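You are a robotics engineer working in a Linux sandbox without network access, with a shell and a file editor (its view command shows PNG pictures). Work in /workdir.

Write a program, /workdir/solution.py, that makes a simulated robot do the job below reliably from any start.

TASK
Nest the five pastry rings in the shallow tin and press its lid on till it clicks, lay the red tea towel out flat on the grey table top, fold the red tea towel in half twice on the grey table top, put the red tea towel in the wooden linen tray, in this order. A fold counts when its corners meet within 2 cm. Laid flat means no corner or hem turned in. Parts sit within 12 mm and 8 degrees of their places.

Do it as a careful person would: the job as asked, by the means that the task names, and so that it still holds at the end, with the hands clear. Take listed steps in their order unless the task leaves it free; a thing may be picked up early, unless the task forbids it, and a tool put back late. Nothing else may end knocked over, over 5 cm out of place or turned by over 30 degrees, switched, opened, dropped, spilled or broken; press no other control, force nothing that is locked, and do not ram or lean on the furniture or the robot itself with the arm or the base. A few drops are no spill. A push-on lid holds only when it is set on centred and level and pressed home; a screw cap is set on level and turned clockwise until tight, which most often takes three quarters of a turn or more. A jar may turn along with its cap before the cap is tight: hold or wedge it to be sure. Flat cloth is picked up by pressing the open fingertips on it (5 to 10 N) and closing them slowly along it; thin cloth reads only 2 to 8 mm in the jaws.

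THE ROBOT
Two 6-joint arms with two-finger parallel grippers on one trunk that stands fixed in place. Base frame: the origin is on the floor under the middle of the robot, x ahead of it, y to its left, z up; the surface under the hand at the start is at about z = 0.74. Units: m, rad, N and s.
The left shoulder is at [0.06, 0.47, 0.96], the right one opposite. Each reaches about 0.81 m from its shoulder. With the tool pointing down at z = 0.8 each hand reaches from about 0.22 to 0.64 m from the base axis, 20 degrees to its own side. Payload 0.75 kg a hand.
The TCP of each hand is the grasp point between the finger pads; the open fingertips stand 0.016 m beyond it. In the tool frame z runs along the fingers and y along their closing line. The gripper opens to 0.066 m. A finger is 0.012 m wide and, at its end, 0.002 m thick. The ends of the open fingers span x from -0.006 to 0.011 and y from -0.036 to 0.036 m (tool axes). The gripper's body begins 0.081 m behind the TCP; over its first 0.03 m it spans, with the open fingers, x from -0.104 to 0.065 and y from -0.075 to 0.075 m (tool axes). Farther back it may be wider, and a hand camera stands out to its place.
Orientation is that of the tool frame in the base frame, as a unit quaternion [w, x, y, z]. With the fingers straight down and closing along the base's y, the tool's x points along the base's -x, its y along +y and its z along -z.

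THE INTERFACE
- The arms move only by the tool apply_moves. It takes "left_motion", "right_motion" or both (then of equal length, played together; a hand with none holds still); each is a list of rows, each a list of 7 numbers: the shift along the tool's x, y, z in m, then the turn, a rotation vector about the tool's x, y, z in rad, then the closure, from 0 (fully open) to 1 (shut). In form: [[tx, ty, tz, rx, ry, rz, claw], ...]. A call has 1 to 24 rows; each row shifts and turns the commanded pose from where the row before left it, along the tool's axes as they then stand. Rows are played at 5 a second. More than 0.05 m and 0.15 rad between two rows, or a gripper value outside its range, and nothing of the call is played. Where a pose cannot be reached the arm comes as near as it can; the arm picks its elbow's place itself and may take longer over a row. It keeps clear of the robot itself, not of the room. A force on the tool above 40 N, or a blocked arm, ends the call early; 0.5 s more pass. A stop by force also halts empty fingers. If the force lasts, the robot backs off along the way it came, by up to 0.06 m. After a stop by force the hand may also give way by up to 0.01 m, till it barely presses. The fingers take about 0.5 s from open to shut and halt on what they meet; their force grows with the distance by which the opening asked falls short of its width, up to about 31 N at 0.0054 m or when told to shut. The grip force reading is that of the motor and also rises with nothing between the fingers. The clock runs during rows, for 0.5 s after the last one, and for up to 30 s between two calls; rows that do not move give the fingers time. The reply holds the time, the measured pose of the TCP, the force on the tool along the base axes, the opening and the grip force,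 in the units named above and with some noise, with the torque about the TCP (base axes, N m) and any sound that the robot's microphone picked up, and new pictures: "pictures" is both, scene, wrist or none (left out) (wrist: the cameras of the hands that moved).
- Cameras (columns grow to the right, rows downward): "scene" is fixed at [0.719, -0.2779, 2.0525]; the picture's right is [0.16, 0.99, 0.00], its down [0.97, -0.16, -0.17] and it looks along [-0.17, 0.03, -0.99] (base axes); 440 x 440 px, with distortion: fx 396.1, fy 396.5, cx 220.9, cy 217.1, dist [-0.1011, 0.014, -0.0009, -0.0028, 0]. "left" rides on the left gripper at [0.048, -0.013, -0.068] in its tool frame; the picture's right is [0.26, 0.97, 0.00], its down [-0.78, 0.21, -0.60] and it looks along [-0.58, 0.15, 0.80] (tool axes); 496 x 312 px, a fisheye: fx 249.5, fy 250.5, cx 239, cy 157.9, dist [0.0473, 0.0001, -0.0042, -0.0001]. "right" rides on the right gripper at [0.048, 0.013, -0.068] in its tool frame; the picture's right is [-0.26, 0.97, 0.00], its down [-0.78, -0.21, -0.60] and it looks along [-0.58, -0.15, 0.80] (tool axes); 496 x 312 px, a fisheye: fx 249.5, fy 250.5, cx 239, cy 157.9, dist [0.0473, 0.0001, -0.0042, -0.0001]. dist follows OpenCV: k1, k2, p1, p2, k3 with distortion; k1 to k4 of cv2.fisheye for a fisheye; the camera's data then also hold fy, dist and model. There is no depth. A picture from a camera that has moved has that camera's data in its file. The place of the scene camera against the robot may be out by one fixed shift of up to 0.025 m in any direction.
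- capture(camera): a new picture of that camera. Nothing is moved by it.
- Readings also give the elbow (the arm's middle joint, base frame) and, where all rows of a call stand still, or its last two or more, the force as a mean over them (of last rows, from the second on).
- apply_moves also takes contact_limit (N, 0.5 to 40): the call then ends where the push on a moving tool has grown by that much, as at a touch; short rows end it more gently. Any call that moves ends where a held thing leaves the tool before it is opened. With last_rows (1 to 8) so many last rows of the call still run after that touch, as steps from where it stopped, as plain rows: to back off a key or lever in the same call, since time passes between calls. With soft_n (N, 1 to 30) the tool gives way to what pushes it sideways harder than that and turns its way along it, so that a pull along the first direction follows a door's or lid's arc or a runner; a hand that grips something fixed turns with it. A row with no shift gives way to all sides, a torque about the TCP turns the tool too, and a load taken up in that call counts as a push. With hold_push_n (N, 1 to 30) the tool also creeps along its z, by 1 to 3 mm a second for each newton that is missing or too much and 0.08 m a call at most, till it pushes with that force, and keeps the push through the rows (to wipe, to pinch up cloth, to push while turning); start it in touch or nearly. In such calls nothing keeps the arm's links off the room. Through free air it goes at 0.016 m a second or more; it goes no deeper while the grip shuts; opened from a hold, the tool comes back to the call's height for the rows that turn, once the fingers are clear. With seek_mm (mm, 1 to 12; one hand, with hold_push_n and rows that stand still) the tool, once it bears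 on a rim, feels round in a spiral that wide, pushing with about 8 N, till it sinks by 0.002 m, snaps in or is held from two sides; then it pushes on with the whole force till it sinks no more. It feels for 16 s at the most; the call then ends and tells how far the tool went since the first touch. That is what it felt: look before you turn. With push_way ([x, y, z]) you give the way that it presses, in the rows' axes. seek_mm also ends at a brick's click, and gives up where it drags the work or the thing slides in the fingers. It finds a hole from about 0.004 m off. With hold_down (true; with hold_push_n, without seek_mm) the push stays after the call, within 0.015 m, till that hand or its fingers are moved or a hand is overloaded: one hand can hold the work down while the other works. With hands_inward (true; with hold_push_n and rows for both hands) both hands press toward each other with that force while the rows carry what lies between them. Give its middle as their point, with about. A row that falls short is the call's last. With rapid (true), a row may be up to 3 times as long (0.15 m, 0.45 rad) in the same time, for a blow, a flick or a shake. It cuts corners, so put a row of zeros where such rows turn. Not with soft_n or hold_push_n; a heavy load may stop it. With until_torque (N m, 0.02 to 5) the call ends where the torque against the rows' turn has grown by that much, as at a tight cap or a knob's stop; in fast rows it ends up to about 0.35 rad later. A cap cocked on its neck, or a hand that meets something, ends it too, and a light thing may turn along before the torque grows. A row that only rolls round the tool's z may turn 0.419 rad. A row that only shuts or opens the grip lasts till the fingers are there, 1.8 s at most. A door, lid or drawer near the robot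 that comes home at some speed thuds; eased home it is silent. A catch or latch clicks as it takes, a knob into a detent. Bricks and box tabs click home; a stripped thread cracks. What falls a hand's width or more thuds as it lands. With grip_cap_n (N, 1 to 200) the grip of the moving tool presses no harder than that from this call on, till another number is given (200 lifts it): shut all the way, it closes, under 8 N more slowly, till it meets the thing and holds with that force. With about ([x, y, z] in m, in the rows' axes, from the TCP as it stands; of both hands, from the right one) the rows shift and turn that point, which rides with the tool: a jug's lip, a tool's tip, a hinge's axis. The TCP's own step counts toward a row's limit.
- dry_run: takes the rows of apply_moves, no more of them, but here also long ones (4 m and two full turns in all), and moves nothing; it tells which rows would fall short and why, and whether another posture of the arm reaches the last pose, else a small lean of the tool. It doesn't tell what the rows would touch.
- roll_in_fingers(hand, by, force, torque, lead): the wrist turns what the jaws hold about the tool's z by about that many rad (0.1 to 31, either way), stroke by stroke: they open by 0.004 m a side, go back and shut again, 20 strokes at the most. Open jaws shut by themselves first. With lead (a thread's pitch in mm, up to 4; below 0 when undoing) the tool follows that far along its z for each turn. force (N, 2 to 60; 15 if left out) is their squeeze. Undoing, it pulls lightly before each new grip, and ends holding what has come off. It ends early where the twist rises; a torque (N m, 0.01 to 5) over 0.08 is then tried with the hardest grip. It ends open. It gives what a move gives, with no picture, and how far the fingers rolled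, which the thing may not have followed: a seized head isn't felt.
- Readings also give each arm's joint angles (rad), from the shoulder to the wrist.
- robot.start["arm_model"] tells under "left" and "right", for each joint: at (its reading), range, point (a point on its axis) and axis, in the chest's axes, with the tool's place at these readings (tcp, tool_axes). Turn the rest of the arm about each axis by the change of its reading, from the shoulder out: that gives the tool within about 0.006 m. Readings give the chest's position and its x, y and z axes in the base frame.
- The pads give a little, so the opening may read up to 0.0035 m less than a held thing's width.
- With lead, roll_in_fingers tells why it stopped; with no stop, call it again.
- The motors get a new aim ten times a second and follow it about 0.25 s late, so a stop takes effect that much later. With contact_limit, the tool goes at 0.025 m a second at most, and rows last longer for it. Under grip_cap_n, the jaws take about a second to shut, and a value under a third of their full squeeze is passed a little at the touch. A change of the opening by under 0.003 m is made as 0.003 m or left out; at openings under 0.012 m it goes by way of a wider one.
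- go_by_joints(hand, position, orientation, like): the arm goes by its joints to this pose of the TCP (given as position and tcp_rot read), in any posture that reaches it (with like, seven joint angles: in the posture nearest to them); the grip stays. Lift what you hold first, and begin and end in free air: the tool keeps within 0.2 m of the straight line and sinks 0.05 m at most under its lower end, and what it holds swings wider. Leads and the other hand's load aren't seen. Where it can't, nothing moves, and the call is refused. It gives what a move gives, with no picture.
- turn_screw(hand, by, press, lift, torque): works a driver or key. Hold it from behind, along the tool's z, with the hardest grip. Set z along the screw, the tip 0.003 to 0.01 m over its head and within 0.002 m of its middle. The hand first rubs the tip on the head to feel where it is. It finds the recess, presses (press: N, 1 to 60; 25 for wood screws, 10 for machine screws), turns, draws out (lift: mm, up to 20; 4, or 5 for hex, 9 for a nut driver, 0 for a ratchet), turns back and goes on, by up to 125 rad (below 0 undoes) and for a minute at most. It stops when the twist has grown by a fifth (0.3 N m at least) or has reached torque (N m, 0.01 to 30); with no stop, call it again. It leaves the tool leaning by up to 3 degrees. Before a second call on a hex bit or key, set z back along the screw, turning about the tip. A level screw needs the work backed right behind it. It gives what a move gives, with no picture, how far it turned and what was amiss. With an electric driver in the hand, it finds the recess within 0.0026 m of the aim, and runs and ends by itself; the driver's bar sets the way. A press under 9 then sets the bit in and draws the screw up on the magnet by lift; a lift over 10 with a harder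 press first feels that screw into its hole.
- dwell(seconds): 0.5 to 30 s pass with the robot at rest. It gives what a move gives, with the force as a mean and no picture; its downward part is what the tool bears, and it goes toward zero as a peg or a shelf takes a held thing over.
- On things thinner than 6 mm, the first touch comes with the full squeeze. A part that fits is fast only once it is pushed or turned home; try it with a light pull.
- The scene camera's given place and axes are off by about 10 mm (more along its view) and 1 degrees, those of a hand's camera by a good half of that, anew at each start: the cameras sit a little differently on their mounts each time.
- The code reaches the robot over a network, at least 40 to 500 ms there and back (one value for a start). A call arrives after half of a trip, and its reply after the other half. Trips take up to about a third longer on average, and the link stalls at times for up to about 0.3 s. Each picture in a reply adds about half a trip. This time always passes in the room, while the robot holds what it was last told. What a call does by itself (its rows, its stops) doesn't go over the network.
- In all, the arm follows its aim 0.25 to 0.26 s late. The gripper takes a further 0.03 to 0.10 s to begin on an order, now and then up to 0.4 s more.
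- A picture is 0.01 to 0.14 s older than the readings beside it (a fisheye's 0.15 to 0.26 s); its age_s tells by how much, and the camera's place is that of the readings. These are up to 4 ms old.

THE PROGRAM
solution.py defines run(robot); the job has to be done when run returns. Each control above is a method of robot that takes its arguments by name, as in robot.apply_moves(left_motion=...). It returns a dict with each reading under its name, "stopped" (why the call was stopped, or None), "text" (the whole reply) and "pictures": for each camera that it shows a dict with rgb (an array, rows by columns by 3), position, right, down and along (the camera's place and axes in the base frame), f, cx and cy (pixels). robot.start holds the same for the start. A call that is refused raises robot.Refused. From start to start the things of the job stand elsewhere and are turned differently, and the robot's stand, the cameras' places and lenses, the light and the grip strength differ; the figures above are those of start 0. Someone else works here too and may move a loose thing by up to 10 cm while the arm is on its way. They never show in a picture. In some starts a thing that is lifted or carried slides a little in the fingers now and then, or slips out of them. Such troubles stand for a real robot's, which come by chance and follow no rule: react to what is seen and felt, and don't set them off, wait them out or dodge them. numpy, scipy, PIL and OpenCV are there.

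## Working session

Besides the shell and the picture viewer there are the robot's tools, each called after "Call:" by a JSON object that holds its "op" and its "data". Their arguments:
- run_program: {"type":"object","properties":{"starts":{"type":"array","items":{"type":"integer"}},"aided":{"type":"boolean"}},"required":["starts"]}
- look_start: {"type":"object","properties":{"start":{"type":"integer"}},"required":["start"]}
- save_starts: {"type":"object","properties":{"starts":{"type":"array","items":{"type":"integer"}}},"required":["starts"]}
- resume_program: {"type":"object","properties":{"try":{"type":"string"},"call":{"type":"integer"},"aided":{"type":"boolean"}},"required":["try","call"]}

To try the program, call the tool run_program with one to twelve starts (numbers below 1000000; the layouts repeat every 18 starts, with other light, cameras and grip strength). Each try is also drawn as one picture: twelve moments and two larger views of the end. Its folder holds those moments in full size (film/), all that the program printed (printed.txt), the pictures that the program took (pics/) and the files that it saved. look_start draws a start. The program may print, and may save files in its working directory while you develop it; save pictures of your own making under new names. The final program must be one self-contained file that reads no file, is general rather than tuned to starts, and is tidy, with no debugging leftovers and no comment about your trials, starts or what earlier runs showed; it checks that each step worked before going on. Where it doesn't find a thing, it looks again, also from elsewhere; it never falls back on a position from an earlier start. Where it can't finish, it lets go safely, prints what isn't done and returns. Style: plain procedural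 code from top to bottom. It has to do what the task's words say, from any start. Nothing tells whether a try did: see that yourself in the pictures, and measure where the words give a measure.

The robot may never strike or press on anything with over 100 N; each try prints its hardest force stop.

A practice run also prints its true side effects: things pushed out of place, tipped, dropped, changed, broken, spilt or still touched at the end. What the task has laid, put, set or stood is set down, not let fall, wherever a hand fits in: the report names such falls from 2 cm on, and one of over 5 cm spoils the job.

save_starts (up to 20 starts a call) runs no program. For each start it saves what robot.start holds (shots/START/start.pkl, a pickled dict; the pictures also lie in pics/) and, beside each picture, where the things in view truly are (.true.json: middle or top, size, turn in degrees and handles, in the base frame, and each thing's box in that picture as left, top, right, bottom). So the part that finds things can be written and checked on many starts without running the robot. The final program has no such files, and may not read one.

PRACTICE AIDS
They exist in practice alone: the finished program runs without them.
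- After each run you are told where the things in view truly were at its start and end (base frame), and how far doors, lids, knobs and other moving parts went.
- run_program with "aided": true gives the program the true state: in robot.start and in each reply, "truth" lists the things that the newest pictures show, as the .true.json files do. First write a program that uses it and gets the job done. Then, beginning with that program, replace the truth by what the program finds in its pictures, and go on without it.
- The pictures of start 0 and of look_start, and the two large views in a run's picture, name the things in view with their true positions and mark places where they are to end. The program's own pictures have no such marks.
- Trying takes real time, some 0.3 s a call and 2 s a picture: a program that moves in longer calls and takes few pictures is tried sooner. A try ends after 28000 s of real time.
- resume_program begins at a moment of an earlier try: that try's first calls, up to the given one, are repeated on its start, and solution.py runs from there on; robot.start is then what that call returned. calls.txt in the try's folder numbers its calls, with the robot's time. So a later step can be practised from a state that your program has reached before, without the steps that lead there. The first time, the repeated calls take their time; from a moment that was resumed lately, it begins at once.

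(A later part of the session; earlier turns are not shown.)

View /workdir/runs/131_start73/film.png

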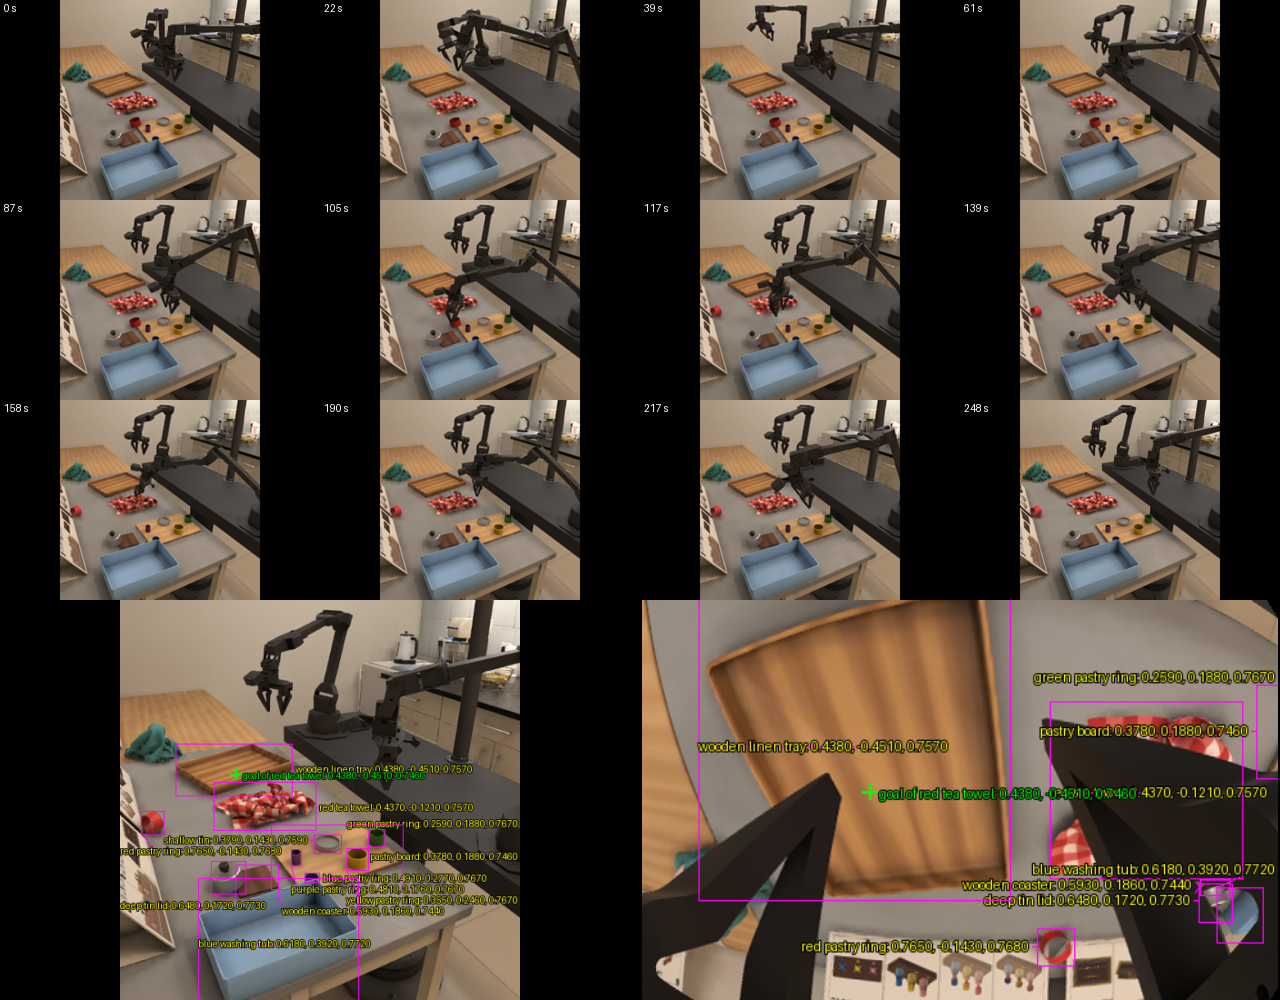

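```bash
cd /workdir; wc -l src/*.py solution.py; cat src/60_nest.py
```

```text
   167 src/10_base.py
   186 src/20_motion.py
   107 src/30_camera.py
   141 src/40_calib.py
    67 src/45_table.py
   232 src/50_round.py
   473 src/60_nest.py
   400 src/70_cloth.py
   135 src/80_towel.py
   210 src/85_fold.py
    52 src/90_run.py
  2107 solution.py
  4277 total


# ---------------------------------------------------------------- nesting the rings and closing the tin

ARM = 'left'                # the arm on whose side they lie
PAD_X = 0.0035              # the middle of the finger pads in the tool's x
ABOVE_ALL = 0.835           # a height of the TCP at which the empty hand clears the things
CARRY = 0.803               # a height of its foot at which a carried thing clears the others
TIN_FLOOR = 0.004
KNOB = (0.047, 0.022)       # height and width
BODY = np.array([[x, y, z] for z, back, side in ((-0.081, -0.104, 0.075), (-0.06, 0.035, 0.03))
                 for x in np.linspace(back, 0.065, 5) for y in np.linspace(-side, side, 5)])
OVERVIEW = [(0.27, 0.29, 0, -20), (0.27, 0.17, -20, -20), (0.27, 0.05, -20, -20), (0.37, 0.11, -20, -20),
            (0.42, 0.17, -40, -20), (0.52, 0.17, -40, 0), (0.57, 0.23, 20, -10), (0.45, 0.30, 10, -15)]


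def viewing(h, point, R, distance):
    """Where the TCP is when its camera sees this point well, just above the fingers."""
    return point - R @ (S['mount'][h][0] + distance * unit([-0.47, 0.1 * SIDE[h], 0.88]))


def held_pose(view=None):
    p, R = view['tool'] if view else tool(ARM)
    return p + R @ S['held'][1], R @ S['held'][2]


def picture(reply=None):
    """A picture from the working hand; what that hand holds is masked."""
    view = ring_colours(look(ARM, reply))
    view['with held'] = view['free'].copy()
    if S['held']:
        foot, axis = held_pose(view)
        a = np.linspace(0, 2 * np.pi, 32)
        for _, r, low, high in TUBES[S['held'][0]]:
            hull = [np.c_[(r + 0.001) * np.cos(a), (r + 0.001) * np.sin(a), z + 0 * a] for z in (low, high)]
            cover(view, foot + np.concatenate(hull) @ swing(UP, axis).T, view['free'])
    return view


def safe_height():
    """How high the TCP has to be for the hand, and what it holds, to pass over the things."""
    if not S['held']:
        return ABOVE_ALL
    return max(ABOVE_ALL, CARRY + norm(S['held'][1]))


def fly_and_look(pose, **options):
    return picture(fly(ARM, pose, safe_height(), rest=2, pictures='wrist', **options))


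def overview(shift=0.0):
    views = []
    for x, y, yaw, tilt in OVERVIEW:
        R = hand_axes(yaw + 400 * shift, tilt)
        views.append(fly_and_look((viewing(ARM, np.array([x + abs(shift) / 2, y + shift, 0.75]), R, 0.27), R)))
    return views


def others_than(*names):
    held = S['held'][:1] if S['held'] else ()
    return {name: pose for name, pose in S['things'].items() if name not in names + held}


def nested(name):
    if name not in S['things'] or 'tin' not in S['things'] or S['held'] and S['held'][0] == name:
        return False
    (foot, axis), (base, up) = S['things'][name], S['things']['tin']
    return (norm((foot - base)[:2]) < 0.011 and abs(foot[2] - base[2] - TIN_FLOOR) < 0.0045
            and degrees_between(axis, up) < (7 if name == 'red' else 20))


def note(name, pose):
    """Keep where a thing is; the rings in the tin go along with it."""
    if name == 'tin' and name in S['things'] and norm(pose[0] - S['things'][name][0]) > 0.004:
        for ring in list(filter(nested, RINGS)):
            S['things'][ring] = (S['things'][ring][0] + pose[0] - S['things'][name][0], pose[1])
    S['things'][name] = pose


def candidates(name, views):
    """Poses at which these pictures may show a thing. A filled tin is known by its largest ring."""
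    if name == 'tin' and nested('red'):
        return [(foot - TIN_FLOOR * axis, axis) for (foot, axis), _ in search_round('red', views, {})[:2]]
    return [pose for pose, score in search_round(name, views, others_than(name))[:3] if score > 0.7 * SEEN]


def close_look(point, yaw, distance=0.14, tilt=5):
    """A picture of a point from near by, with about this heading and tilt of the hand."""
    choices = []
    for turn in (0, -20, 20, -40, 40, -70, 70):
        for lean in range(-30, 46, 5):
            R = hand_axes(yaw + turn, lean)
            pose = raised((viewing(ARM, point, R, distance), R), safe_height())
            choices.append((abs(turn) / 40 + abs(lean - tilt) / 30, pose, []))
    return fly_and_look(handiest(ARM, choices))


def confirm(name, pose):
    """Look from two sides, near by, whether a thing is about here, and keep where it is if so."""
    place = middle_of(name, pose)
    views = [close_look(place, heading(place - shoulder(ARM)) + turn) for turn in (40, -10)]
    shown = 'red' if name == 'tin' and nested('red') else name
    others = others_than(name, shown) if shown == name else {}
    pose, score = fit_round(shown, (pose[0] + TIN_FLOOR * UP * (shown != name), pose[1]), views,
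                            (12, 8, 5, 4, 3, 2, 1.5), others)
    if score < SURE:
        pose, score = max((pose, score), best_stance(shown, middle_of(shown, pose), views, others), key=second)
    trace('confirm', shown, pose, score, views)  # dev
    if min(score - 0.05, fit_round(shown, pose, views[-1:], (1.5,), others)[1]) < SEEN:
        return False
    if shown != name:
        trust = np.diag([0.002, 0.002, 0.0005, 0.01, 0.01, 0.01]) ** 2
        ring, pose = pose, fit_round(name, (pose[0] - TIN_FLOOR * UP, UP), views, (4, 3, 2, 1.5), {shown: pose}, trust)[0]
        note(name, pose)
        note(shown, ring)
        trace('tin', name, pose, score, views)  # dev
    else:
        note(name, pose)
    return True


def locate(name):
    """Find out exactly where a thing is; search the table for it if it is not where it was last seen."""
    if name in S['things'] and confirm(name, S['things'][name]):
        return
    for shift in (0.0, 0.05, -0.05):
        for pose in candidates(name, overview(shift)):
            if confirm(name, pose):
                return
    raise Trouble(f'the {name} part was not found')


def hindrance(name, width):
    """A cost, for a pose of the hand, that grows as the fingers or the gripper come near other things."""
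    shape = np.r_[finger_points(width, 1), finger_points(width, -1), BODY]

    def cost(p, R):
        points = p + shape @ R.T
        ground = np.where(inside(S['board'], points) > -0.003, TABLE + BOARD[2], TABLE)
        rooms = [points[:, 2] - ground + 0.003, np.maximum(S['tub'].query(points[:, :2])[0], points[:, 2] - TUB_TOP)]
        for other, (foot, axis) in others_than(name).items():
            along = (points - foot) @ axis
            across = norm(points - foot - along[:, None] * axis)
            rooms.append(np.maximum(across - TUBES[other][0][1], along - TUBES[other][-1][3]))
        return 300 * max(0.0, 0.007 - np.min(rooms)) + 10 * np.mean(np.min(rooms, axis=0) < 0.003)
    return cost


def holding(size):
    return size - 0.0055 < gap(ARM) < size + 0.004


def take(name, grips, size):
    """Grip a thing in the best of these ways (cost, pose) and lift it. True if it is in the hand."""
    foot, axis = S['things'][name]
    out, width = axis if axis[2] > 0.7 else UP, min(JAW, size + 0.015)
    p, R = handiest(ARM, [(cost, pose, [at_height(pose[0], 0.85)]) for cost, pose in grips], hindrance(name, width))
    print('take', name, 'hindrance', hindrance(name, width)(p, R), 'slack', slack(ARM, p, R), 'tilt', degrees_between(-R[:, 2], axis))  # dev
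    fly(ARM, (p + 0.03 * out, R), ABOVE_ALL, claw=claw_for(width))
    settle(ARM, p + 0.014 * out, R, within=0.0012, tries=2)
    settle(ARM, p, R, within=0.0015, tries=2, speed=0.05)
    jaws({ARM: size + 0.002}, rows=1)
    jaws({ARM: 0.0}, rows=1)
    p, R = tool(ARM)
    S['held'] = (name, R.T @ (foot - p), R.T @ axis)
    travel({ARM: [(p + 0.012 * out, R), (at_height(p, max(safe_height(), p[2] + 0.02)), R)]}, speed=0.12)
    print('gap', gap(ARM), S['reading'][ARM + '_grip_force'])  # dev
    return still_held(size)


def still_held(size):
    """Whether the thing is still in the fingers; they are opened if it is not."""
    if S['held'] and not holding(size):
        S['held'] = None
        jaws({ARM: JAW}, rows=1)
    return bool(S['held'])


def grip_tilt():
    """How far the fingers lean against the held thing's axis, in degrees."""
    return degrees_between(S['held'][2], -UP)


def top_grips(name, height, beyond):
    """Grips across a standing thing's axis at this height, the fingertips reaching so far past it."""
    foot, axis = S['things'][name]
    point, grips = foot + height * axis, []
    for turn in range(-105, 106, 15):
        for tilt in range(-30, 61, 5):
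            R = swing(UP, axis) @ hand_axes(heading(point - shoulder(ARM)) + turn, tilt)
            grips.append((abs(turn) / 200 + abs(tilt) / 25, (point - R @ [PAD_X, 0, TIP - beyond], R)))
    return grips


def side_grips(name):
    """Grips across a lying ring, near its rim, from which the hand can tip it upright."""
    foot, axis = S['things'][name]
    point, grips = foot + (RING_HEIGHT - 0.008) * axis, []
    for roll in range(-20, 21, 5):
        for tilt in range(-35, 30, 5):
            R = rot(np.radians(roll) * axis) @ swing(level(heading(axis)), axis) @ hand_axes(heading(axis), tilt)
            grips.append((abs(roll) / 30 + (tilt + 35) / 20, (point - R @ [PAD_X, 0, TIP - 0.004], R)))
    return grips


def measure_held(view, reaches=(10, 6, 4, 3, 2, 1.5)):
    """Find in a picture how the thing sits in the hand. True if it is seen there."""
    name, (p, R) = S['held'][0], view['tool']
    turned = block_diag(R, R)
    trust = turned @ np.diag([0.004, 0.002, 0.003, 0.04, 0.2, 0.1]) ** 2 @ turned.T
    (foot, axis), score = fit_round(name, held_pose(view), [dict(view, free=view['with held'])], reaches, trust=trust)
    trace('held', name, (foot, axis), score, [view], R.T @ (foot - p), R.T @ axis)  # dev
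    if score > 0.9 * SEEN:
        S['held'] = (name, R.T @ (foot - p), R.T @ axis)
    return score > 0.9 * SEEN


def check_held(view):
    """Measure the held thing, and search wider for it if it has slid in the fingers."""
    return measure_held(view) or measure_held(view, (30, 22, 16, 10, 6, 4, 3, 2, 1.5))


def upright(foot, R):
    """The tool pose, with axes near R, at which the held thing stands level with its foot here."""
    R = swing(R @ S['held'][2], UP) @ R
    return foot - R @ S['held'][1], R


def placing_axes(foot):
    """The axes with which the hand best sets the held thing down here."""
    poses = {turn: upright(foot, hand_axes(heading(foot - shoulder(ARM)) + turn)) for turn in range(-120, 121, 10)}
    choices = [(abs(turn) / 90, pose, [pose[0] + 0.06 * UP]) for turn, pose in poses.items()]
    return handiest(ARM, choices, hindrance(S['held'][0], gap(ARM) + 0.008))[1]


def let_go(width):
    """Open the fingers and lift them off the thing."""
    jaws({ARM: width}, rows=2)
    S['things'][S['held'][0]] = held_pose()
    S['held'] = None
    p, R = tool(ARM)
    move(ARM, p + 0.018 * UP, R, speed=0.08)
    return picture(move(ARM, p + 0.04 * UP, R, claw=0, rest=1, pictures='wrist'))


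def set_aside():
    """Stand the held thing on a free part of the board, leaning as little as the gripper's body allows."""
    name, choices = S['held'][0], []
    radius = TUBES[name][0][1]
    check_held(picture())
    for spot in plane((0.28, 0.0), (0.5, 0.4), TABLE + BOARD[2], 0.02).reshape(-1, 3):
        room = min([norm((spot - foot)[:2]) - TUBES[other][0][1] for other, (foot, _) in others_than().items()])
        if min(inside(S['board'], spot), room) < radius + 0.012:
            continue
        for yaw in range(-180, 180, 20):
            R = upright(spot, hand_axes(yaw))[1]
            lean = max(0.0, degrees_between(-R[:, 2], UP) - 55)
            R = rot(np.radians(lean) * unit(np.cross(-R[:, 2], UP))) @ R
            p = spot + (0.001 + radius * np.sin(np.radians(lean))) * UP - R @ S['held'][1]
            choices.append((-10 * min(room, 0.07), (p, R), [at_height(p, 0.85)]))
    p, R = handiest(ARM, choices, hindrance(name, gap(ARM) + 0.014))
    print('aside', p, 'tilt', degrees_between(-R[:, 2], UP), 'lean', degrees_between(R @ S['held'][2], UP), hindrance(name, gap(ARM) + 0.014)(p, R))  # dev
    fly(ARM, (p + 0.02 * UP, R), safe_height() + 0.02)
    settle(ARM, p + 0.006 * UP, R, tries=1, speed=0.06)
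    settle(ARM, p, R, within=0.0015, tries=2, speed=0.04)
    let_go(gap(ARM) + 0.014)
    S['things'][name] = (at_height(S['things'][name][0], TABLE + BOARD[2]), UP)


def stand_up(name):
    """Set up a ring that lies on its side. One that has toppled off the board has its foot toward the board."""
    foot, axis = S['things'][name]
    depths = [inside(S['board'], foot + along * axis) for along in (0, RING_HEIGHT)]
    if depths[1] > depths[0]:
        S['things'][name] = (foot + RING_HEIGHT * axis, -axis)
    if take(name, side_grips(name), 2 * RINGS[name]):
        set_aside()


def seat_tin():
    """Draw the empty tin onto the board with a fingertip if it rests on the board's edge."""
    for _ in range(3):
        foot, axis = S['things']['tin']
        depth = inside(S['board'], foot)
        print('tin depth', depth, 'tilt', degrees_between(axis, UP))  # dev
        if degrees_between(axis, UP) < 6 and (depth > 0.013 or foot[2] < TABLE + BOARD[2] / 2):
            return
        spots = [at_height(foot, TABLE + BOARD[2]) + far * level(way)
                 for far in np.arange(0.01, 0.037, 0.002) for way in range(0, 360, 10)]
        rooms = [min(norm((spot - place)[:2]) - TUBES[other][0][1] - 0.035
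                     for other, (place, _) in others_than('tin').items()) for spot in spots]
        spot = spots[np.argmax([min(inside(S['board'], spot), 0.022) + 3 * min(room - 0.006, 0)
                                - 0.1 * norm(spot - foot) for spot, room in zip(spots, rooms)])]
        way, z = unit((spot - foot) * [1, 1, 0]), TABLE + BOARD[2] + TIN_FLOOR + 0.002
        start, end = at_height(foot + 0.018 * way, z), at_height(spot + 0.0245 * way, z)
        choices = [(abs(turn - 90) / 90, (start - R @ [PAD_X, 0, TIP], R), [])
                   for turn, R in ((turn, hand_axes(heading(way) + side * turn)) for turn in (60, 90, 120) for side in (-1, 1))]
        p, R = handiest(ARM, choices, hindrance('tin', 0.0))
        fly(ARM, (p + 0.03 * UP, R), ABOVE_ALL, claw=1)
        settle(ARM, p, R, within=0.0015, tries=2, speed=0.04)
        move(ARM, p + end - start, R, speed=0.04)
        travel({ARM: [(p + end - start - 0.004 * way + 0.004 * UP, R), (at_height(p + end - start, ABOVE_ALL), R)]}, speed=0.1)
        jaws({ARM: JAW}, rows=1)
        S['things']['tin'] = (spot, UP)
        locate('tin')


def measure_target(name, view, reach):
    """Find the tin, or a ring in it, anew in this picture. True if it is there."""
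    foot = S['things'][name][0]
    if name in ('tin', 'red'):
        trust = np.diag([0.004, 0.004, 0.0007, 0.01, 0.01, 0.01]) ** 2
        reaches = [r for r in (14, 9, 6, 4, 3, 2, 1.5) if r < 1500 * reach]
        (foot, _), score = fit_round(name, (foot, UP), [view], reaches, others_than(name, 'lid'), trust)
    else:
        foot, score = fit_rim(name, foot, view, reach)
        if score < SEEN:
            return measure_target('red', view, 0.003) and nested(name)
    trace('target', name, (foot, UP), score, [view])  # dev
    if score > SEEN:
        note(name, (foot, UP))
    return score > SEEN


def line_up(goal, R, size):
    """Bring the held thing's foot to this point, by sight. Returns the last picture."""
    for _ in range(4):
        view = picture(settle(ARM, *upright(goal, R), tries=1, speed=0.07, rest=1, pictures='wrist'))
        if not holding(size) or not measure_held(view, (6, 4, 3, 2, 1.5)) or norm((held_pose()[0] - goal)[:2]) < 0.0012:
            break
    print('off', (held_pose()[0] - goal) * 1000)  # dev
    return view


def insert(name, target):
    """Lower the held ring into the tin or the next larger ring, and let it go."""
    size = 2 * RINGS[name]
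    for _ in range(5):
        rim = S['things'][target][0] + TUBES[target][-1][3] * UP
        R = placing_axes(rim)
        view = fly_and_look(upright(rim + 0.025 * UP + 0.02 * unit(-R[:, 0] * [1, 1, 0]), R))
        if not still_held(size):
            return
        if not check_held(view) or degrees_between(R @ S['held'][2], UP) > 40:
            break
        if not measure_target(target, view, 0.01):
            locate('tin')
            continue
        rim = S['things'][target][0] + TUBES[target][-1][3] * UP
        view = line_up(rim + 0.005 * UP, R, size)
        if not still_held(size):
            return
        if norm((held_pose()[0] - rim)[:2]) > 0.003:
            continue
        floor = S['things']['tin'][0][2] + TIN_FLOOR
        p, R = upright(at_height(rim, floor + 0.001), R)
        below = -np.min((np.r_[finger_points(size, 1), finger_points(size, -1)] @ R.T)[:, 2])
        p[2] = max(p[2], rim[2] + below + 0.004)
        settle(ARM, *upright(rim - 0.002 * UP, R), tries=1, speed=0.03)
        print('down', (held_pose()[0] - rim) * 1000, S['reading'][ARM + '_contact_force'])  # dev
        move(ARM, p, R, speed=0.04)
        print('down', (tool(ARM)[0] - p) * 1000, S['reading'][ARM + '_contact_force'])  # dev
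        if tool(ARM)[0][2] < rim[2] + below + 0.002:
            settle(ARM, p, R, within=0.002, tries=2, speed=0.04)
        if tool(ARM)[0][2] < p[2] + 0.004:
            view = let_go(size + 0.008)
            S['things'][name] = (at_height(rim, floor), UP)
            if not measure_target(name, view, 0.005):
                locate('tin' if name != 'red' else name)
            return
    set_aside()


def nest_rings():
    order = ['tin', *RINGS]
    locate('tin')
    seat_tin()
    for _ in range(14):
        name = next((ring for ring in RINGS if not nested(ring)), None)
        if name is None:
            return
        locate(name)
        if S['things'][name][1][2] < 0.7:
            stand_up(name)
        elif not nested(name) and take(name, top_grips(name, RING_HEIGHT - 0.0045, 0.0045), 2 * RINGS[name]):
            if grip_tilt() > 32:
                set_aside()
            else:
                insert(name, order[order.index(name) - 1])
    raise Trouble('the rings would not nest')


def press_lid(R):
    """Lower the held lid over the rings onto the tin and press it home. True if it snaps."""
    tin, ring = S['things']['tin'][0], S['things']['red'][0]
    line_up(at_height((tin + ring) / 2, ring[2] + RING_HEIGHT + 0.005), R, KNOB[1])
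    if not still_held(KNOB[1]):
        return False
    settle(ARM, *upright(at_height((tin + ring) / 2, ring[2] + RING_HEIGHT - 0.004), R), tries=1, speed=0.03)
    settle(ARM, *upright(tin + 0.017 * UP, R), tries=2, speed=0.03)
    S['heard'] = ''
    for z in np.arange(0.011, -0.03, -0.003):
        snapped = 'snap' in S['heard']
        move(ARM, *upright(tin + z * UP, R), speed=0.03)
        print('press', (held_pose()[0] - tin) * 1000, S['reading'][ARM + '_contact_force'], S['heard'])  # dev
        pushing = S['reading'][ARM + '_contact_force'][2]
        if snapped or ARM in S['adrift'] or pushing > (30 if held_pose()[0][2] < tin[2] + 0.012 else 14):
            break
    move(ARM, *tool(ARM), speed=0.05)
    return 'snap' in S['heard']


def close_tin():
    for _ in range(7):
        if not S['held']:
            locate('tin')
            locate('lid')
            if S['things']['lid'][1][2] < 0.7 or not take('lid', top_grips('lid', KNOB[0], 0.005), KNOB[1]):
                continue
            if grip_tilt() > 43:
                set_aside()
                continue
        tin = S['things']['tin'][0]
        R = placing_axes(tin)
        ahead = unit(-R[:, 0] * [1, 1, 0])
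        view = fly_and_look(upright(at_height(tin, CARRY) - 0.07 * R[:, 1] - 0.015 * ahead, R))
        if not still_held(KNOB[1]):
            continue
        check_held(view)
        if not measure_target('red', view, 0.008):
            locate('tin')
            continue
        if not measure_target('tin', view, 0.003):
            note('tin', (S['things']['red'][0] - TIN_FLOOR * UP, UP))
        fly(ARM, upright(at_height(S['things']['tin'][0], CARRY), R), safe_height())
        if press_lid(R):
            let_go(KNOB[1] + 0.015)
            return
    raise Trouble('the lid would not snap on')


def level_frame(views):
    """Tip the arms' frame about the shoulders until the things on the board stand at the board's height."""
    feet = np.array([foot for foot, axis in S['things'].values() if axis[2] > 0.99 and inside(S['board'], foot) > 0.005])
    if len(feet):
        ahead = feet[:, 0] - shoulder(ARM)[0]
        turn = np.array([0.0, np.clip(np.median((feet[:, 2] - TABLE - BOARD[2]) / ahead), -0.03, 0.03), 0.0])
        print('level', turn)  # dev
        for h in HANDS:
            S['errors'][h][15:18] += turn
        for name, (foot, axis) in S['things'].items():
            S['things'][name] = (shoulder(ARM) + rot(turn) @ (foot - shoulder(ARM)), rot(turn) @ axis)
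        for view in views:
            place_view(view)


def take_stock(survey_views):
    """Find the board, the tub and, roughly, the rings, the tin and the lid."""
    views = [ring_colours(view) for view in survey_views if view['hand'] == ARM]
    for shift in (0.0, 0.05, -0.05):
        views += overview(shift)
        S['board'] = find_slab(BOARD, views, (0.1, -0.1), (0.7, 0.5))
        if S['board']:
            break
    else:
        raise Trouble('the pastry board was not found')
    for name in (*RINGS, 'tin', 'lid'):
        for pose in candidates(name, views)[:1]:
            S['things'][name] = pose
    level_frame(views + survey_views)
    S['board'] = find_slab(BOARD, views, (0.1, -0.1), (0.7, 0.5)) or S['board']
    S['tub'] = find_tub(views)
    for name, pose in S['things'].items(): trace('found', name, pose, 0, [])  # dev
```

```bash
cd /workdir; cat runs/131_start73/printed.txt | head -60; sed -n 20,45p runs/131_start73/calls.txt | cut -c1-260
```

```text
Stopped because the red part was not found. Not done: nest the rings, press the lid on, lay the towel flat, fold it twice, put it in the tray.
20 72.3 s apply_moves
21 86.5 s apply_moves
22 89.7 s apply_moves
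23 93.3 s apply_moves
24 96.6 s apply_moves
25 98.6 s apply_moves
26 99.6 s apply_moves
27 100.6 s apply_moves
28 102.7 s apply_moves
29 104.7 s apply_moves
30 105.9 s apply_moves
31 107.4 s apply_moves
32 109.2 s apply_moves
33 110.6 s apply_moves
34 113.4 s apply_moves
35 116.8 s apply_moves
36 120.8 s apply_moves
37 123.1 s apply_moves
38 125.8 s apply_moves
39 128.1 s apply_moves
40 130.4 s apply_moves
41 132.7 s apply_moves
42 136.2 s apply_moves
43 139.4 s apply_moves
44 144.7 s apply_moves
45 148.0 s apply_moves
```

```bash
cd /workdir; ls runs/131_start73/pics | head -80 | tr '\n' ' '; cat up.py; cat src/50_round.py
```

```text
000_left.json 000_left.png 000_right.json 000_right.png 000_scene.json 000_scene.png 001_left.json 001_left.png 001_right.json 001_right.png 002_left.json 002_left.png 002_right.json 002_right.png 004_left.json 004_left.png 004_right.json 004_right.png 005_left.json 005_left.png 005_right.json 005_right.png 007_left.json 007_left.png 007_right.json 007_right.png 008_left.json 008_left.png 008_right.json 008_right.png 010_left.json 010_left.png 010_right.json 010_right.png 011_left.json 011_left.png 011_right.json 011_right.png 013_left.json 013_left.png 013_right.json 013_right.png 014_left.json 014_left.png 014_right.json 014_right.png 016_left.json 016_left.png 016_right.json 016_right.png 019_left.json 019_left.png 020_left.json 020_left.png 022_left.json 022_left.png 023_left.json 023_left.png 025_left.json 025_left.png 026_left.json 026_left.png 027_left.json 027_left.png 029_left.json 029_left.png 030_left.json 030_left.png 032_left.json 032_left.png 033_left.json 033_left.png 035_left.json 035_left.png 048_left.json 048_left.png 049_left.json 049_left.png 051_left.json 051_left.png import sys, cv2, numpy as np
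# usage: up.py out scale cols files...
out=sys.argv[1]; sc=float(sys.argv[2]); cols=int(sys.argv[3]); ims=[]
for f in sys.argv[4:]:
    crop=None
    if ':' in f:
        f,c=f.split(':'); crop=[int(v) for v in c.split(',')]
    im=cv2.imread(f)
    if crop: im=im[crop[1]:crop[3],crop[0]:crop[2]]
    im=cv2.resize(im,None,fx=sc,fy=sc,interpolation=cv2.INTER_CUBIC if sc>1 else cv2.INTER_AREA)
    cv2.putText(im,f.split('/')[-1][:-4],(3,14),0,0.5,(0,255,255),1)
    ims.append(im)
H=max(i.shape[0] for i in ims); W=max(i.shape[1] for i in ims)
rows=(len(ims)+cols-1)//cols
M=np.zeros((rows*H,cols*W,3),np.uint8)
for k,i in enumerate(ims):
    M[(k//cols)*H:(k//cols)*H+i.shape[0],(k%cols)*W:(k%cols)*W+i.shape[1]]=i
cv2.imwrite(out,M)


# ---------------------------------------------------------------- seeing the rings, the tin and the lid

RINGS = {'red': 0.028, 'yellow': 0.024, 'green': 0.020, 'blue': 0.016, 'purple': 0.012}     # outer radii
RING_HEIGHT = 0.030
WALL = 0.002
SEEN, SURE = 0.33, 0.52     # scores of a fit
TUBES = {name: [(r - WALL, r, 0.0, RING_HEIGHT)] for name, r in RINGS.items()}     # radii and heights of the parts
TUBES['tin'] = [(0.0, 0.035, 0.0, 0.004), (0.030, 0.035, 0.004, 0.006), (0.030, 0.0306, 0.006, 0.0135)]
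TUBES['lid'] = [(0.0, 0.034, 0.0, 0.031), (0.0, 0.0323, 0.031, 0.0335), (0.0, 0.0063, 0.0335, 0.0415),
                (0.0, 0.011, 0.0415, 0.0523)]
EDGES = {name: [(r - 0.0003, 0.0), (r - WALL, 0.0), (r, RING_HEIGHT), (r - WALL, RING_HEIGHT)]
         for name, r in RINGS.items()}
EDGES['tin'] = [(0.035, 0.006), (0.0303, 0.0135), (0.030, 0.004)]
EDGES['lid'] = [(0.034, 0.0), (0.034, 0.031), (0.0323, 0.0335), (0.0063, 0.0335), (0.011, 0.0415), (0.0108, 0.0523)]
TINTS = {   # against the table's tint; the plain ones are table, wood, tub and other cloth
    'red': [(0.62, -0.25), (1.0, -0.15)], 'yellow': [(0.2, -0.7), (0.25, -1.3)],
    'green': [(-0.02, -0.45), (-0.22, -0.36), (-0.5, -0.7)],
    'blue': [(0.02, 0.18), (-0.12, 0.36), (-0.45, 0.52)], 'purple': [(0.33, 0.22), (0.6, 0.8)],
    'plain': [(0.0, 0.0), (0.12, -0.16), (0.24, -0.31), (0.35, -0.45), (-0.13, 0.11), (-0.27, 0.22), (-0.45, -0.02)]}


def ring_colours(view):
    """Add to a picture each pixel's likeness to each ring."""
    t = view['tint']
    away = {name: np.min([norm(t - np.float32(m)) for m in marks], axis=0) for name, marks in TINTS.items()}
    for name in RINGS:
        rival = np.min([d for other, d in away.items() if other != name], axis=0)
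        view[name] = np.clip(0.5 + (rival - away[name]) / 0.3, 0, 1)
    return view


def crosses(name, pose, eye, points, margin=0.0, until=1.0):
    """Whether the rays from the eye to the points (or so many times as far) pass through a round thing."""
    M = swing(UP, pose[1])
    o, d = (eye - pose[0]) @ M, (points - eye) @ M
    nearest = -(d[:, :2] @ o[:2]) / np.maximum(norm(d[:, :2]) ** 2, 1e-12)
    hit = np.zeros(len(points), bool)
    for inner, outer, low, high in TUBES[name]:
        t = (np.array([[low - margin], [high + margin]]) - o[2]) / (d[:, 2] + 1e-12)
        t0, t1 = np.maximum(t.min(0), 0), np.minimum(t.max(0), until)
        r0, r1, least = (norm(o[:2] + k[:, None] * d[:, :2]) for k in (t0, t1, np.clip(nearest, t0, t1)))
        hit |= (t0 < t1) & (least < outer + margin) & (np.maximum(r0, r1) > inner - margin)
    return hit


def outline(name, pose, eye, others):
    """The visible edges of a round thing: points, normals across the line of sight, and the side the thing is on."""
    foot, axis = pose
    M = swing(UP, axis)
    points, tangents = [], []
    for r, z in EDGES[name]:
        a = np.linspace(0, 2 * np.pi, int(20 + 1200 * r), endpoint=False)
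        points.append(np.c_[r * np.cos(a), r * np.sin(a), z + 0 * a])
        tangents.append(np.c_[-np.sin(a), np.cos(a), 0 * a])
    o = (eye - foot) @ M
    for _, r, low, high in TUBES[name]:
        if high - low > 0.011 and norm(o[:2]) > 1.2 * r:
            z = np.arange(low + 0.002, high - 0.001, 0.003)
            for a in np.arctan2(o[1], o[0]) + np.array([-1, 1]) * np.arccos(r / norm(o[:2])):
                points.append(np.c_[r * np.cos(a) + 0 * z, r * np.sin(a) + 0 * z, z])
                tangents.append(np.tile(UP, (len(z), 1)))
    points = foot + np.concatenate(points) @ M.T
    normals = unit(np.cross(points - eye, np.concatenate(tangents) @ M.T))
    side = crosses(name, pose, eye, points + 0.0005 * normals, until=9) * 1 \
        - crosses(name, pose, eye, points - 0.0005 * normals, until=9)
    seen = ~crosses(name, pose, eye, points, margin=-0.0003) & ((side != 0) | (name not in RINGS))
    for other, place in others.items():
        seen &= ~crosses(other, place, eye, points, margin=0.0004)
    return points[seen], normals[seen], side[seen]


def edge_profiles(name, view, points, normals, side, reach):
    """How much each offset along the normals (half pixels, up to reach) looks like an edge of this thing."""
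    offsets = np.arange(-reach - 1.5, reach + 1.75, 0.5)
    pixel = norm(points - view['place']) / view['f']
    uv = project(view, points[:, None] + (pixel[:, None] * normals)[:, None] * offsets[:, None])
    shade, free = sample(view['shade'], uv), sample(view['free'], uv)
    strength = norm(shade[:, 4:-2] - shade[:, 2:-4])
    strength = strength / (strength + 0.08)
    if name in RINGS:
        like = sample(view[name], uv)
        strength *= np.clip(side[:, None] * (like[:, 6:] - like[:, :-6]) * 2, 0, 1)
    return strength * (np.minimum(free[:, 6:], free[:, :-6]) > 0.99), offsets[3:-3], pixel, free[:, len(offsets) // 2] > 0.99


def fit_round(name, pose, views, reaches=(8, 5, 3, 2, 1.5), others=None, trust=None):
    """Lay the outline of a round thing on its edges in the pictures. Returns its foot and axis, and a score to 1.

    trust is the information matrix (shift, turn about the middle) with which the given pose is known."""
    half = TUBES[name][-1][3] / 2
    middle, axis = pose[0] + half * pose[1], pose[1]
    trust = np.diag([0.02] * 3 + [0.5] * 3) ** 2 if trust is None else trust
    prior = np.linalg.inv(trust)
    moved, score = np.zeros(6), 0.0
    for reach in reaches:
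        slopes, misses, weights, scores = [], [], [], []
        for view in views:
            points, normals, side = outline(name, (middle - half * axis, axis), view['place'], others or {})
            if len(points) < 5:
                continue
            strength, offsets, pixel, free = edge_profiles(name, view, points, normals, side, reach)
            liking = strength ** 2 * np.exp(-(offsets / reach) ** 2)
            peak = liking * (np.abs(offsets - offsets[liking.argmax(1)][:, None]) < 1.1) * liking
            slopes.append(np.c_[normals, np.cross(points - middle, normals)] / pixel[:, None])
            misses.append(peak @ offsets / (peak.sum(1) + 1e-12))
            weights.append(liking.max(1))
            scores.append(strength[free, len(offsets) // 2])
        if not slopes:
            break
        J, miss, weight = np.concatenate(slopes), np.concatenate(misses), np.concatenate(weights)
        step = np.zeros(6)
        for _ in range(4):
            w = 0.3 * weight / (1 + ((miss - J @ step) / (0.25 * reach + 0.2)) ** 2) / (0.1 * reach ** 2 + 0.2)
            step = np.linalg.solve(J.T @ (w[:, None] * J) + prior, J.T @ (w * miss) - prior @ moved)
        moved += step
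        middle, axis = middle + step[:3], rot(step[3:]) @ axis
        score = np.concatenate(scores).sum() / max(len(np.concatenate(scores)), 30)
    return (middle - half * axis, axis), score


def peaks(field, count, apart):
    """The places of the highest local tops of a field."""
    tops = np.argwhere((field == ndimage.maximum_filter(field, apart)) & (field > 0))
    return tops[np.argsort(-field[tuple(tops.T)])[:count]]


def ring_kernel(radius, step, width, sides):
    """A filter that answers to a circle of this radius against circles larger or smaller by each of sides."""
    g = np.arange(-int(0.05 / step), int(0.05 / step) + 1) * step
    bands = [np.exp(-((np.hypot(*np.meshgrid(g, g)) - radius - d) / width) ** 2) for d in (0, *sides)]
    bands = [band / band.sum() for band in bands]
    return (bands[0] - np.mean(bands[1:], axis=0)).astype(np.float32)


def hunches(name, views):
    """Places on the table where one of the pictures shows something like this thing."""
    step, found = 0.0015, []
    height = {'tin': 0.754, 'lid': 0.792}.get(name, 0.777)
    P = plane((0.12, -0.16), (0.80, 0.56), height, step)
    for view in views:
        uv = project(view, P)
        free = sample(view['free'], uv) * (norm(P - view['place']) < 0.48)
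        if name in RINGS:
            field, kernel = sample(view[name], uv), ring_kernel(RINGS[name] - 0.001, step, 0.003, (0.014,))
        elif name == 'lid':
            field = -sample(cv2.GaussianBlur(view['shade'].max(2), (0, 0), 1), uv)
            kernel = ring_kernel(0.004, step, 0.005, (0.014, 0.019))
        else:
            shade = cv2.GaussianBlur(sample(view['shade'], uv), (0, 0), 0.7)
            field = np.hypot(norm(np.gradient(shade, axis=0)), norm(np.gradient(shade, axis=1)))
            field, kernel = field / (field + 0.03), ring_kernel(0.033, step, 0.0035, (-0.014, 0.011))
        answer = cv2.filter2D(field * free, -1, kernel) * (cv2.filter2D(free, -1, np.abs(kernel)) > 1.85)
        answer[P[..., 0] < 0.18] = 0
        found += [(answer[i, j], P[i, j], view) for i, j in peaks(answer, 3, 15)]
    places = []
    for _, p, view in sorted(found, key=lambda f: -f[0]):
        if all(norm(p - other) > 0.012 for other in places):
            places.append(p)
    return places[:7]


def stances(name, place):
    """Poses in which a thing seen about here may rest: level, leaning on the board's edge, or on its side."""
    half = TUBES[name][-1][3] / 2
    poses = [(at_height(place, z), UP) for z in (0.741, 0.752)]
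    for way in range(0, 360, 90):
        axis = unit(UP + (0.16 if name == 'lid' else 0.36) * level(way))
        poses.append((at_height(place, 0.746 + half) - half * axis, axis))
    if name in RINGS:
        poses += [(at_height(place, 0.742 + RINGS[name]) - half * level(way), level(way)) for way in (0, 45, 90, 135)]
    return poses


def showing(views, point, count):
    """The pictures that show a point from nearest by."""
    good = [v for v in views if sample(v['free'], project(v, point)[None])[0] > 0.5]
    return sorted(good, key=lambda v: norm(v['place'] - point))[:count]


def best_stance(name, place, views, others):
    """The best fit of a thing seen about this place, whichever way it rests."""
    trust = np.diag([0.01] * 3 + [0.3] * 3) ** 2
    rough = [fit_round(name, pose, views, (10, 7, 5, 3), others, trust) for pose in stances(name, place)]
    fine = [fit_round(name, pose, views, (4, 3, 2, 1.5), others, trust) for pose, _ in sorted(rough, key=second)[-3:]]
    pose, score = max(fine, key=second)
    if pose[1][2] < 0:
        pose = (pose[0] + TUBES[name][-1][3] * pose[1], -pose[1])
    return pose, score * (0.73 < middle_of(name, pose)[2] < 0.83)


def second(pair):
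    return pair[1]


def search_round(name, views, others):
    """Poses at which the pictures show something like this thing, with their scores, the best first."""
    found = []
    for place in hunches(name, views):
        near = showing(views, place, 4)
        if near and (name in RINGS or all(norm((place - foot)[:2]) > 0.025 for foot, _ in others.values())):
            pose, score = best_stance(name, place, near, others)
            found.append((pose, score * (1.0 if len(near) > 1 else 0.8)))
            if found[-1][1] > SURE:
                break
    return sorted(found, key=second, reverse=True)


def middle_of(name, pose):
    return pose[0] + TUBES[name][-1][3] / 2 * pose[1]


def rim_scores(name, view, middles, axis):
    """How clearly the smooth rim of a ring, a thin band of its colour, shows round each of these points."""
    a = np.linspace(0, 2 * np.pi, 72, endpoint=False)
    spokes = np.c_[np.cos(a), np.sin(a), 0 * a] @ swing(UP, axis).T
    uv = [project(view, middles[:, None] + (RINGS[name] - WALL / 2 + d) * spokes) for d in (0, -0.0019, 0.0019)]
    band, inner, outer = (sample(view['shade'], u) for u in uv)
    free = np.min([sample(view['free'], u) for u in uv], axis=0) > 0.99
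    contrast = np.sqrt(np.maximum(((band - inner) * (band - outer)).sum(-1), 0))
    strength = sample(view[name], uv[0]) * contrast / (contrast + 0.15)
    return (strength * free).sum(1) / np.maximum(free.sum(1), 20)


def fit_rim(name, foot, view, reach):
    """The foot of a ring that stands level about here, found by its rim alone, and a score to 1."""
    for span, step in ((reach, 0.0007), (0.0008, 0.0002)):
        middles = plane(foot[:2] - span, foot[:2] + span, foot[2] + RING_HEIGHT, step).reshape(-1, 3)
        scores = rim_scores(name, view, middles, UP)
        foot = middles[scores.argmax()] - RING_HEIGHT * UP
    return foot, scores.max()
```

```bash
cd /workdir; P=runs/131_start73/pics; python3 up.py v/a.png 1 3 $P/025_left.png $P/026_left.png $P/027_left.png $P/029_left.png $P/030_left.png $P/032_left.png $P/033_left.png $P/035_left.png $P/048_left.png; ls runs/131_start73 runs/131_start73/film; cat runs/131_start73/calls.txt | sed -n 1,20p | tr '\n' ';'
```

```text
runs/131_start73:
calls.txt
film
film.png
pics
printed.txt
solution.py

runs/131_start73/film:
00_0s.png
01_22s.png
02_39s.png
03_61s.png
04_87s.png
05_105s.png
06_117s.png
07_139s.png
08_158s.png
09_190s.png
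10_217s.png
11_248s.png
1 3.4 s apply_moves;2 7.8 s apply_moves;3 10.7 s apply_moves;4 14.7 s apply_moves;5 18.0 s apply_moves;6 21.9 s apply_moves;7 26.3 s apply_moves;8 31.5 s apply_moves;9 35.6 s apply_moves;10 39.0 s apply_moves;11 41.7 s apply_moves;12 49.8 s apply_moves;13 53.6 s apply_moves;14 56.0 s apply_moves;15 58.7 s apply_moves;16 61.0 s apply_moves;17 63.3 s apply_moves;18 65.7 s apply_moves;19 69.2 s apply_moves;20 72.3 s apply_moves;
```

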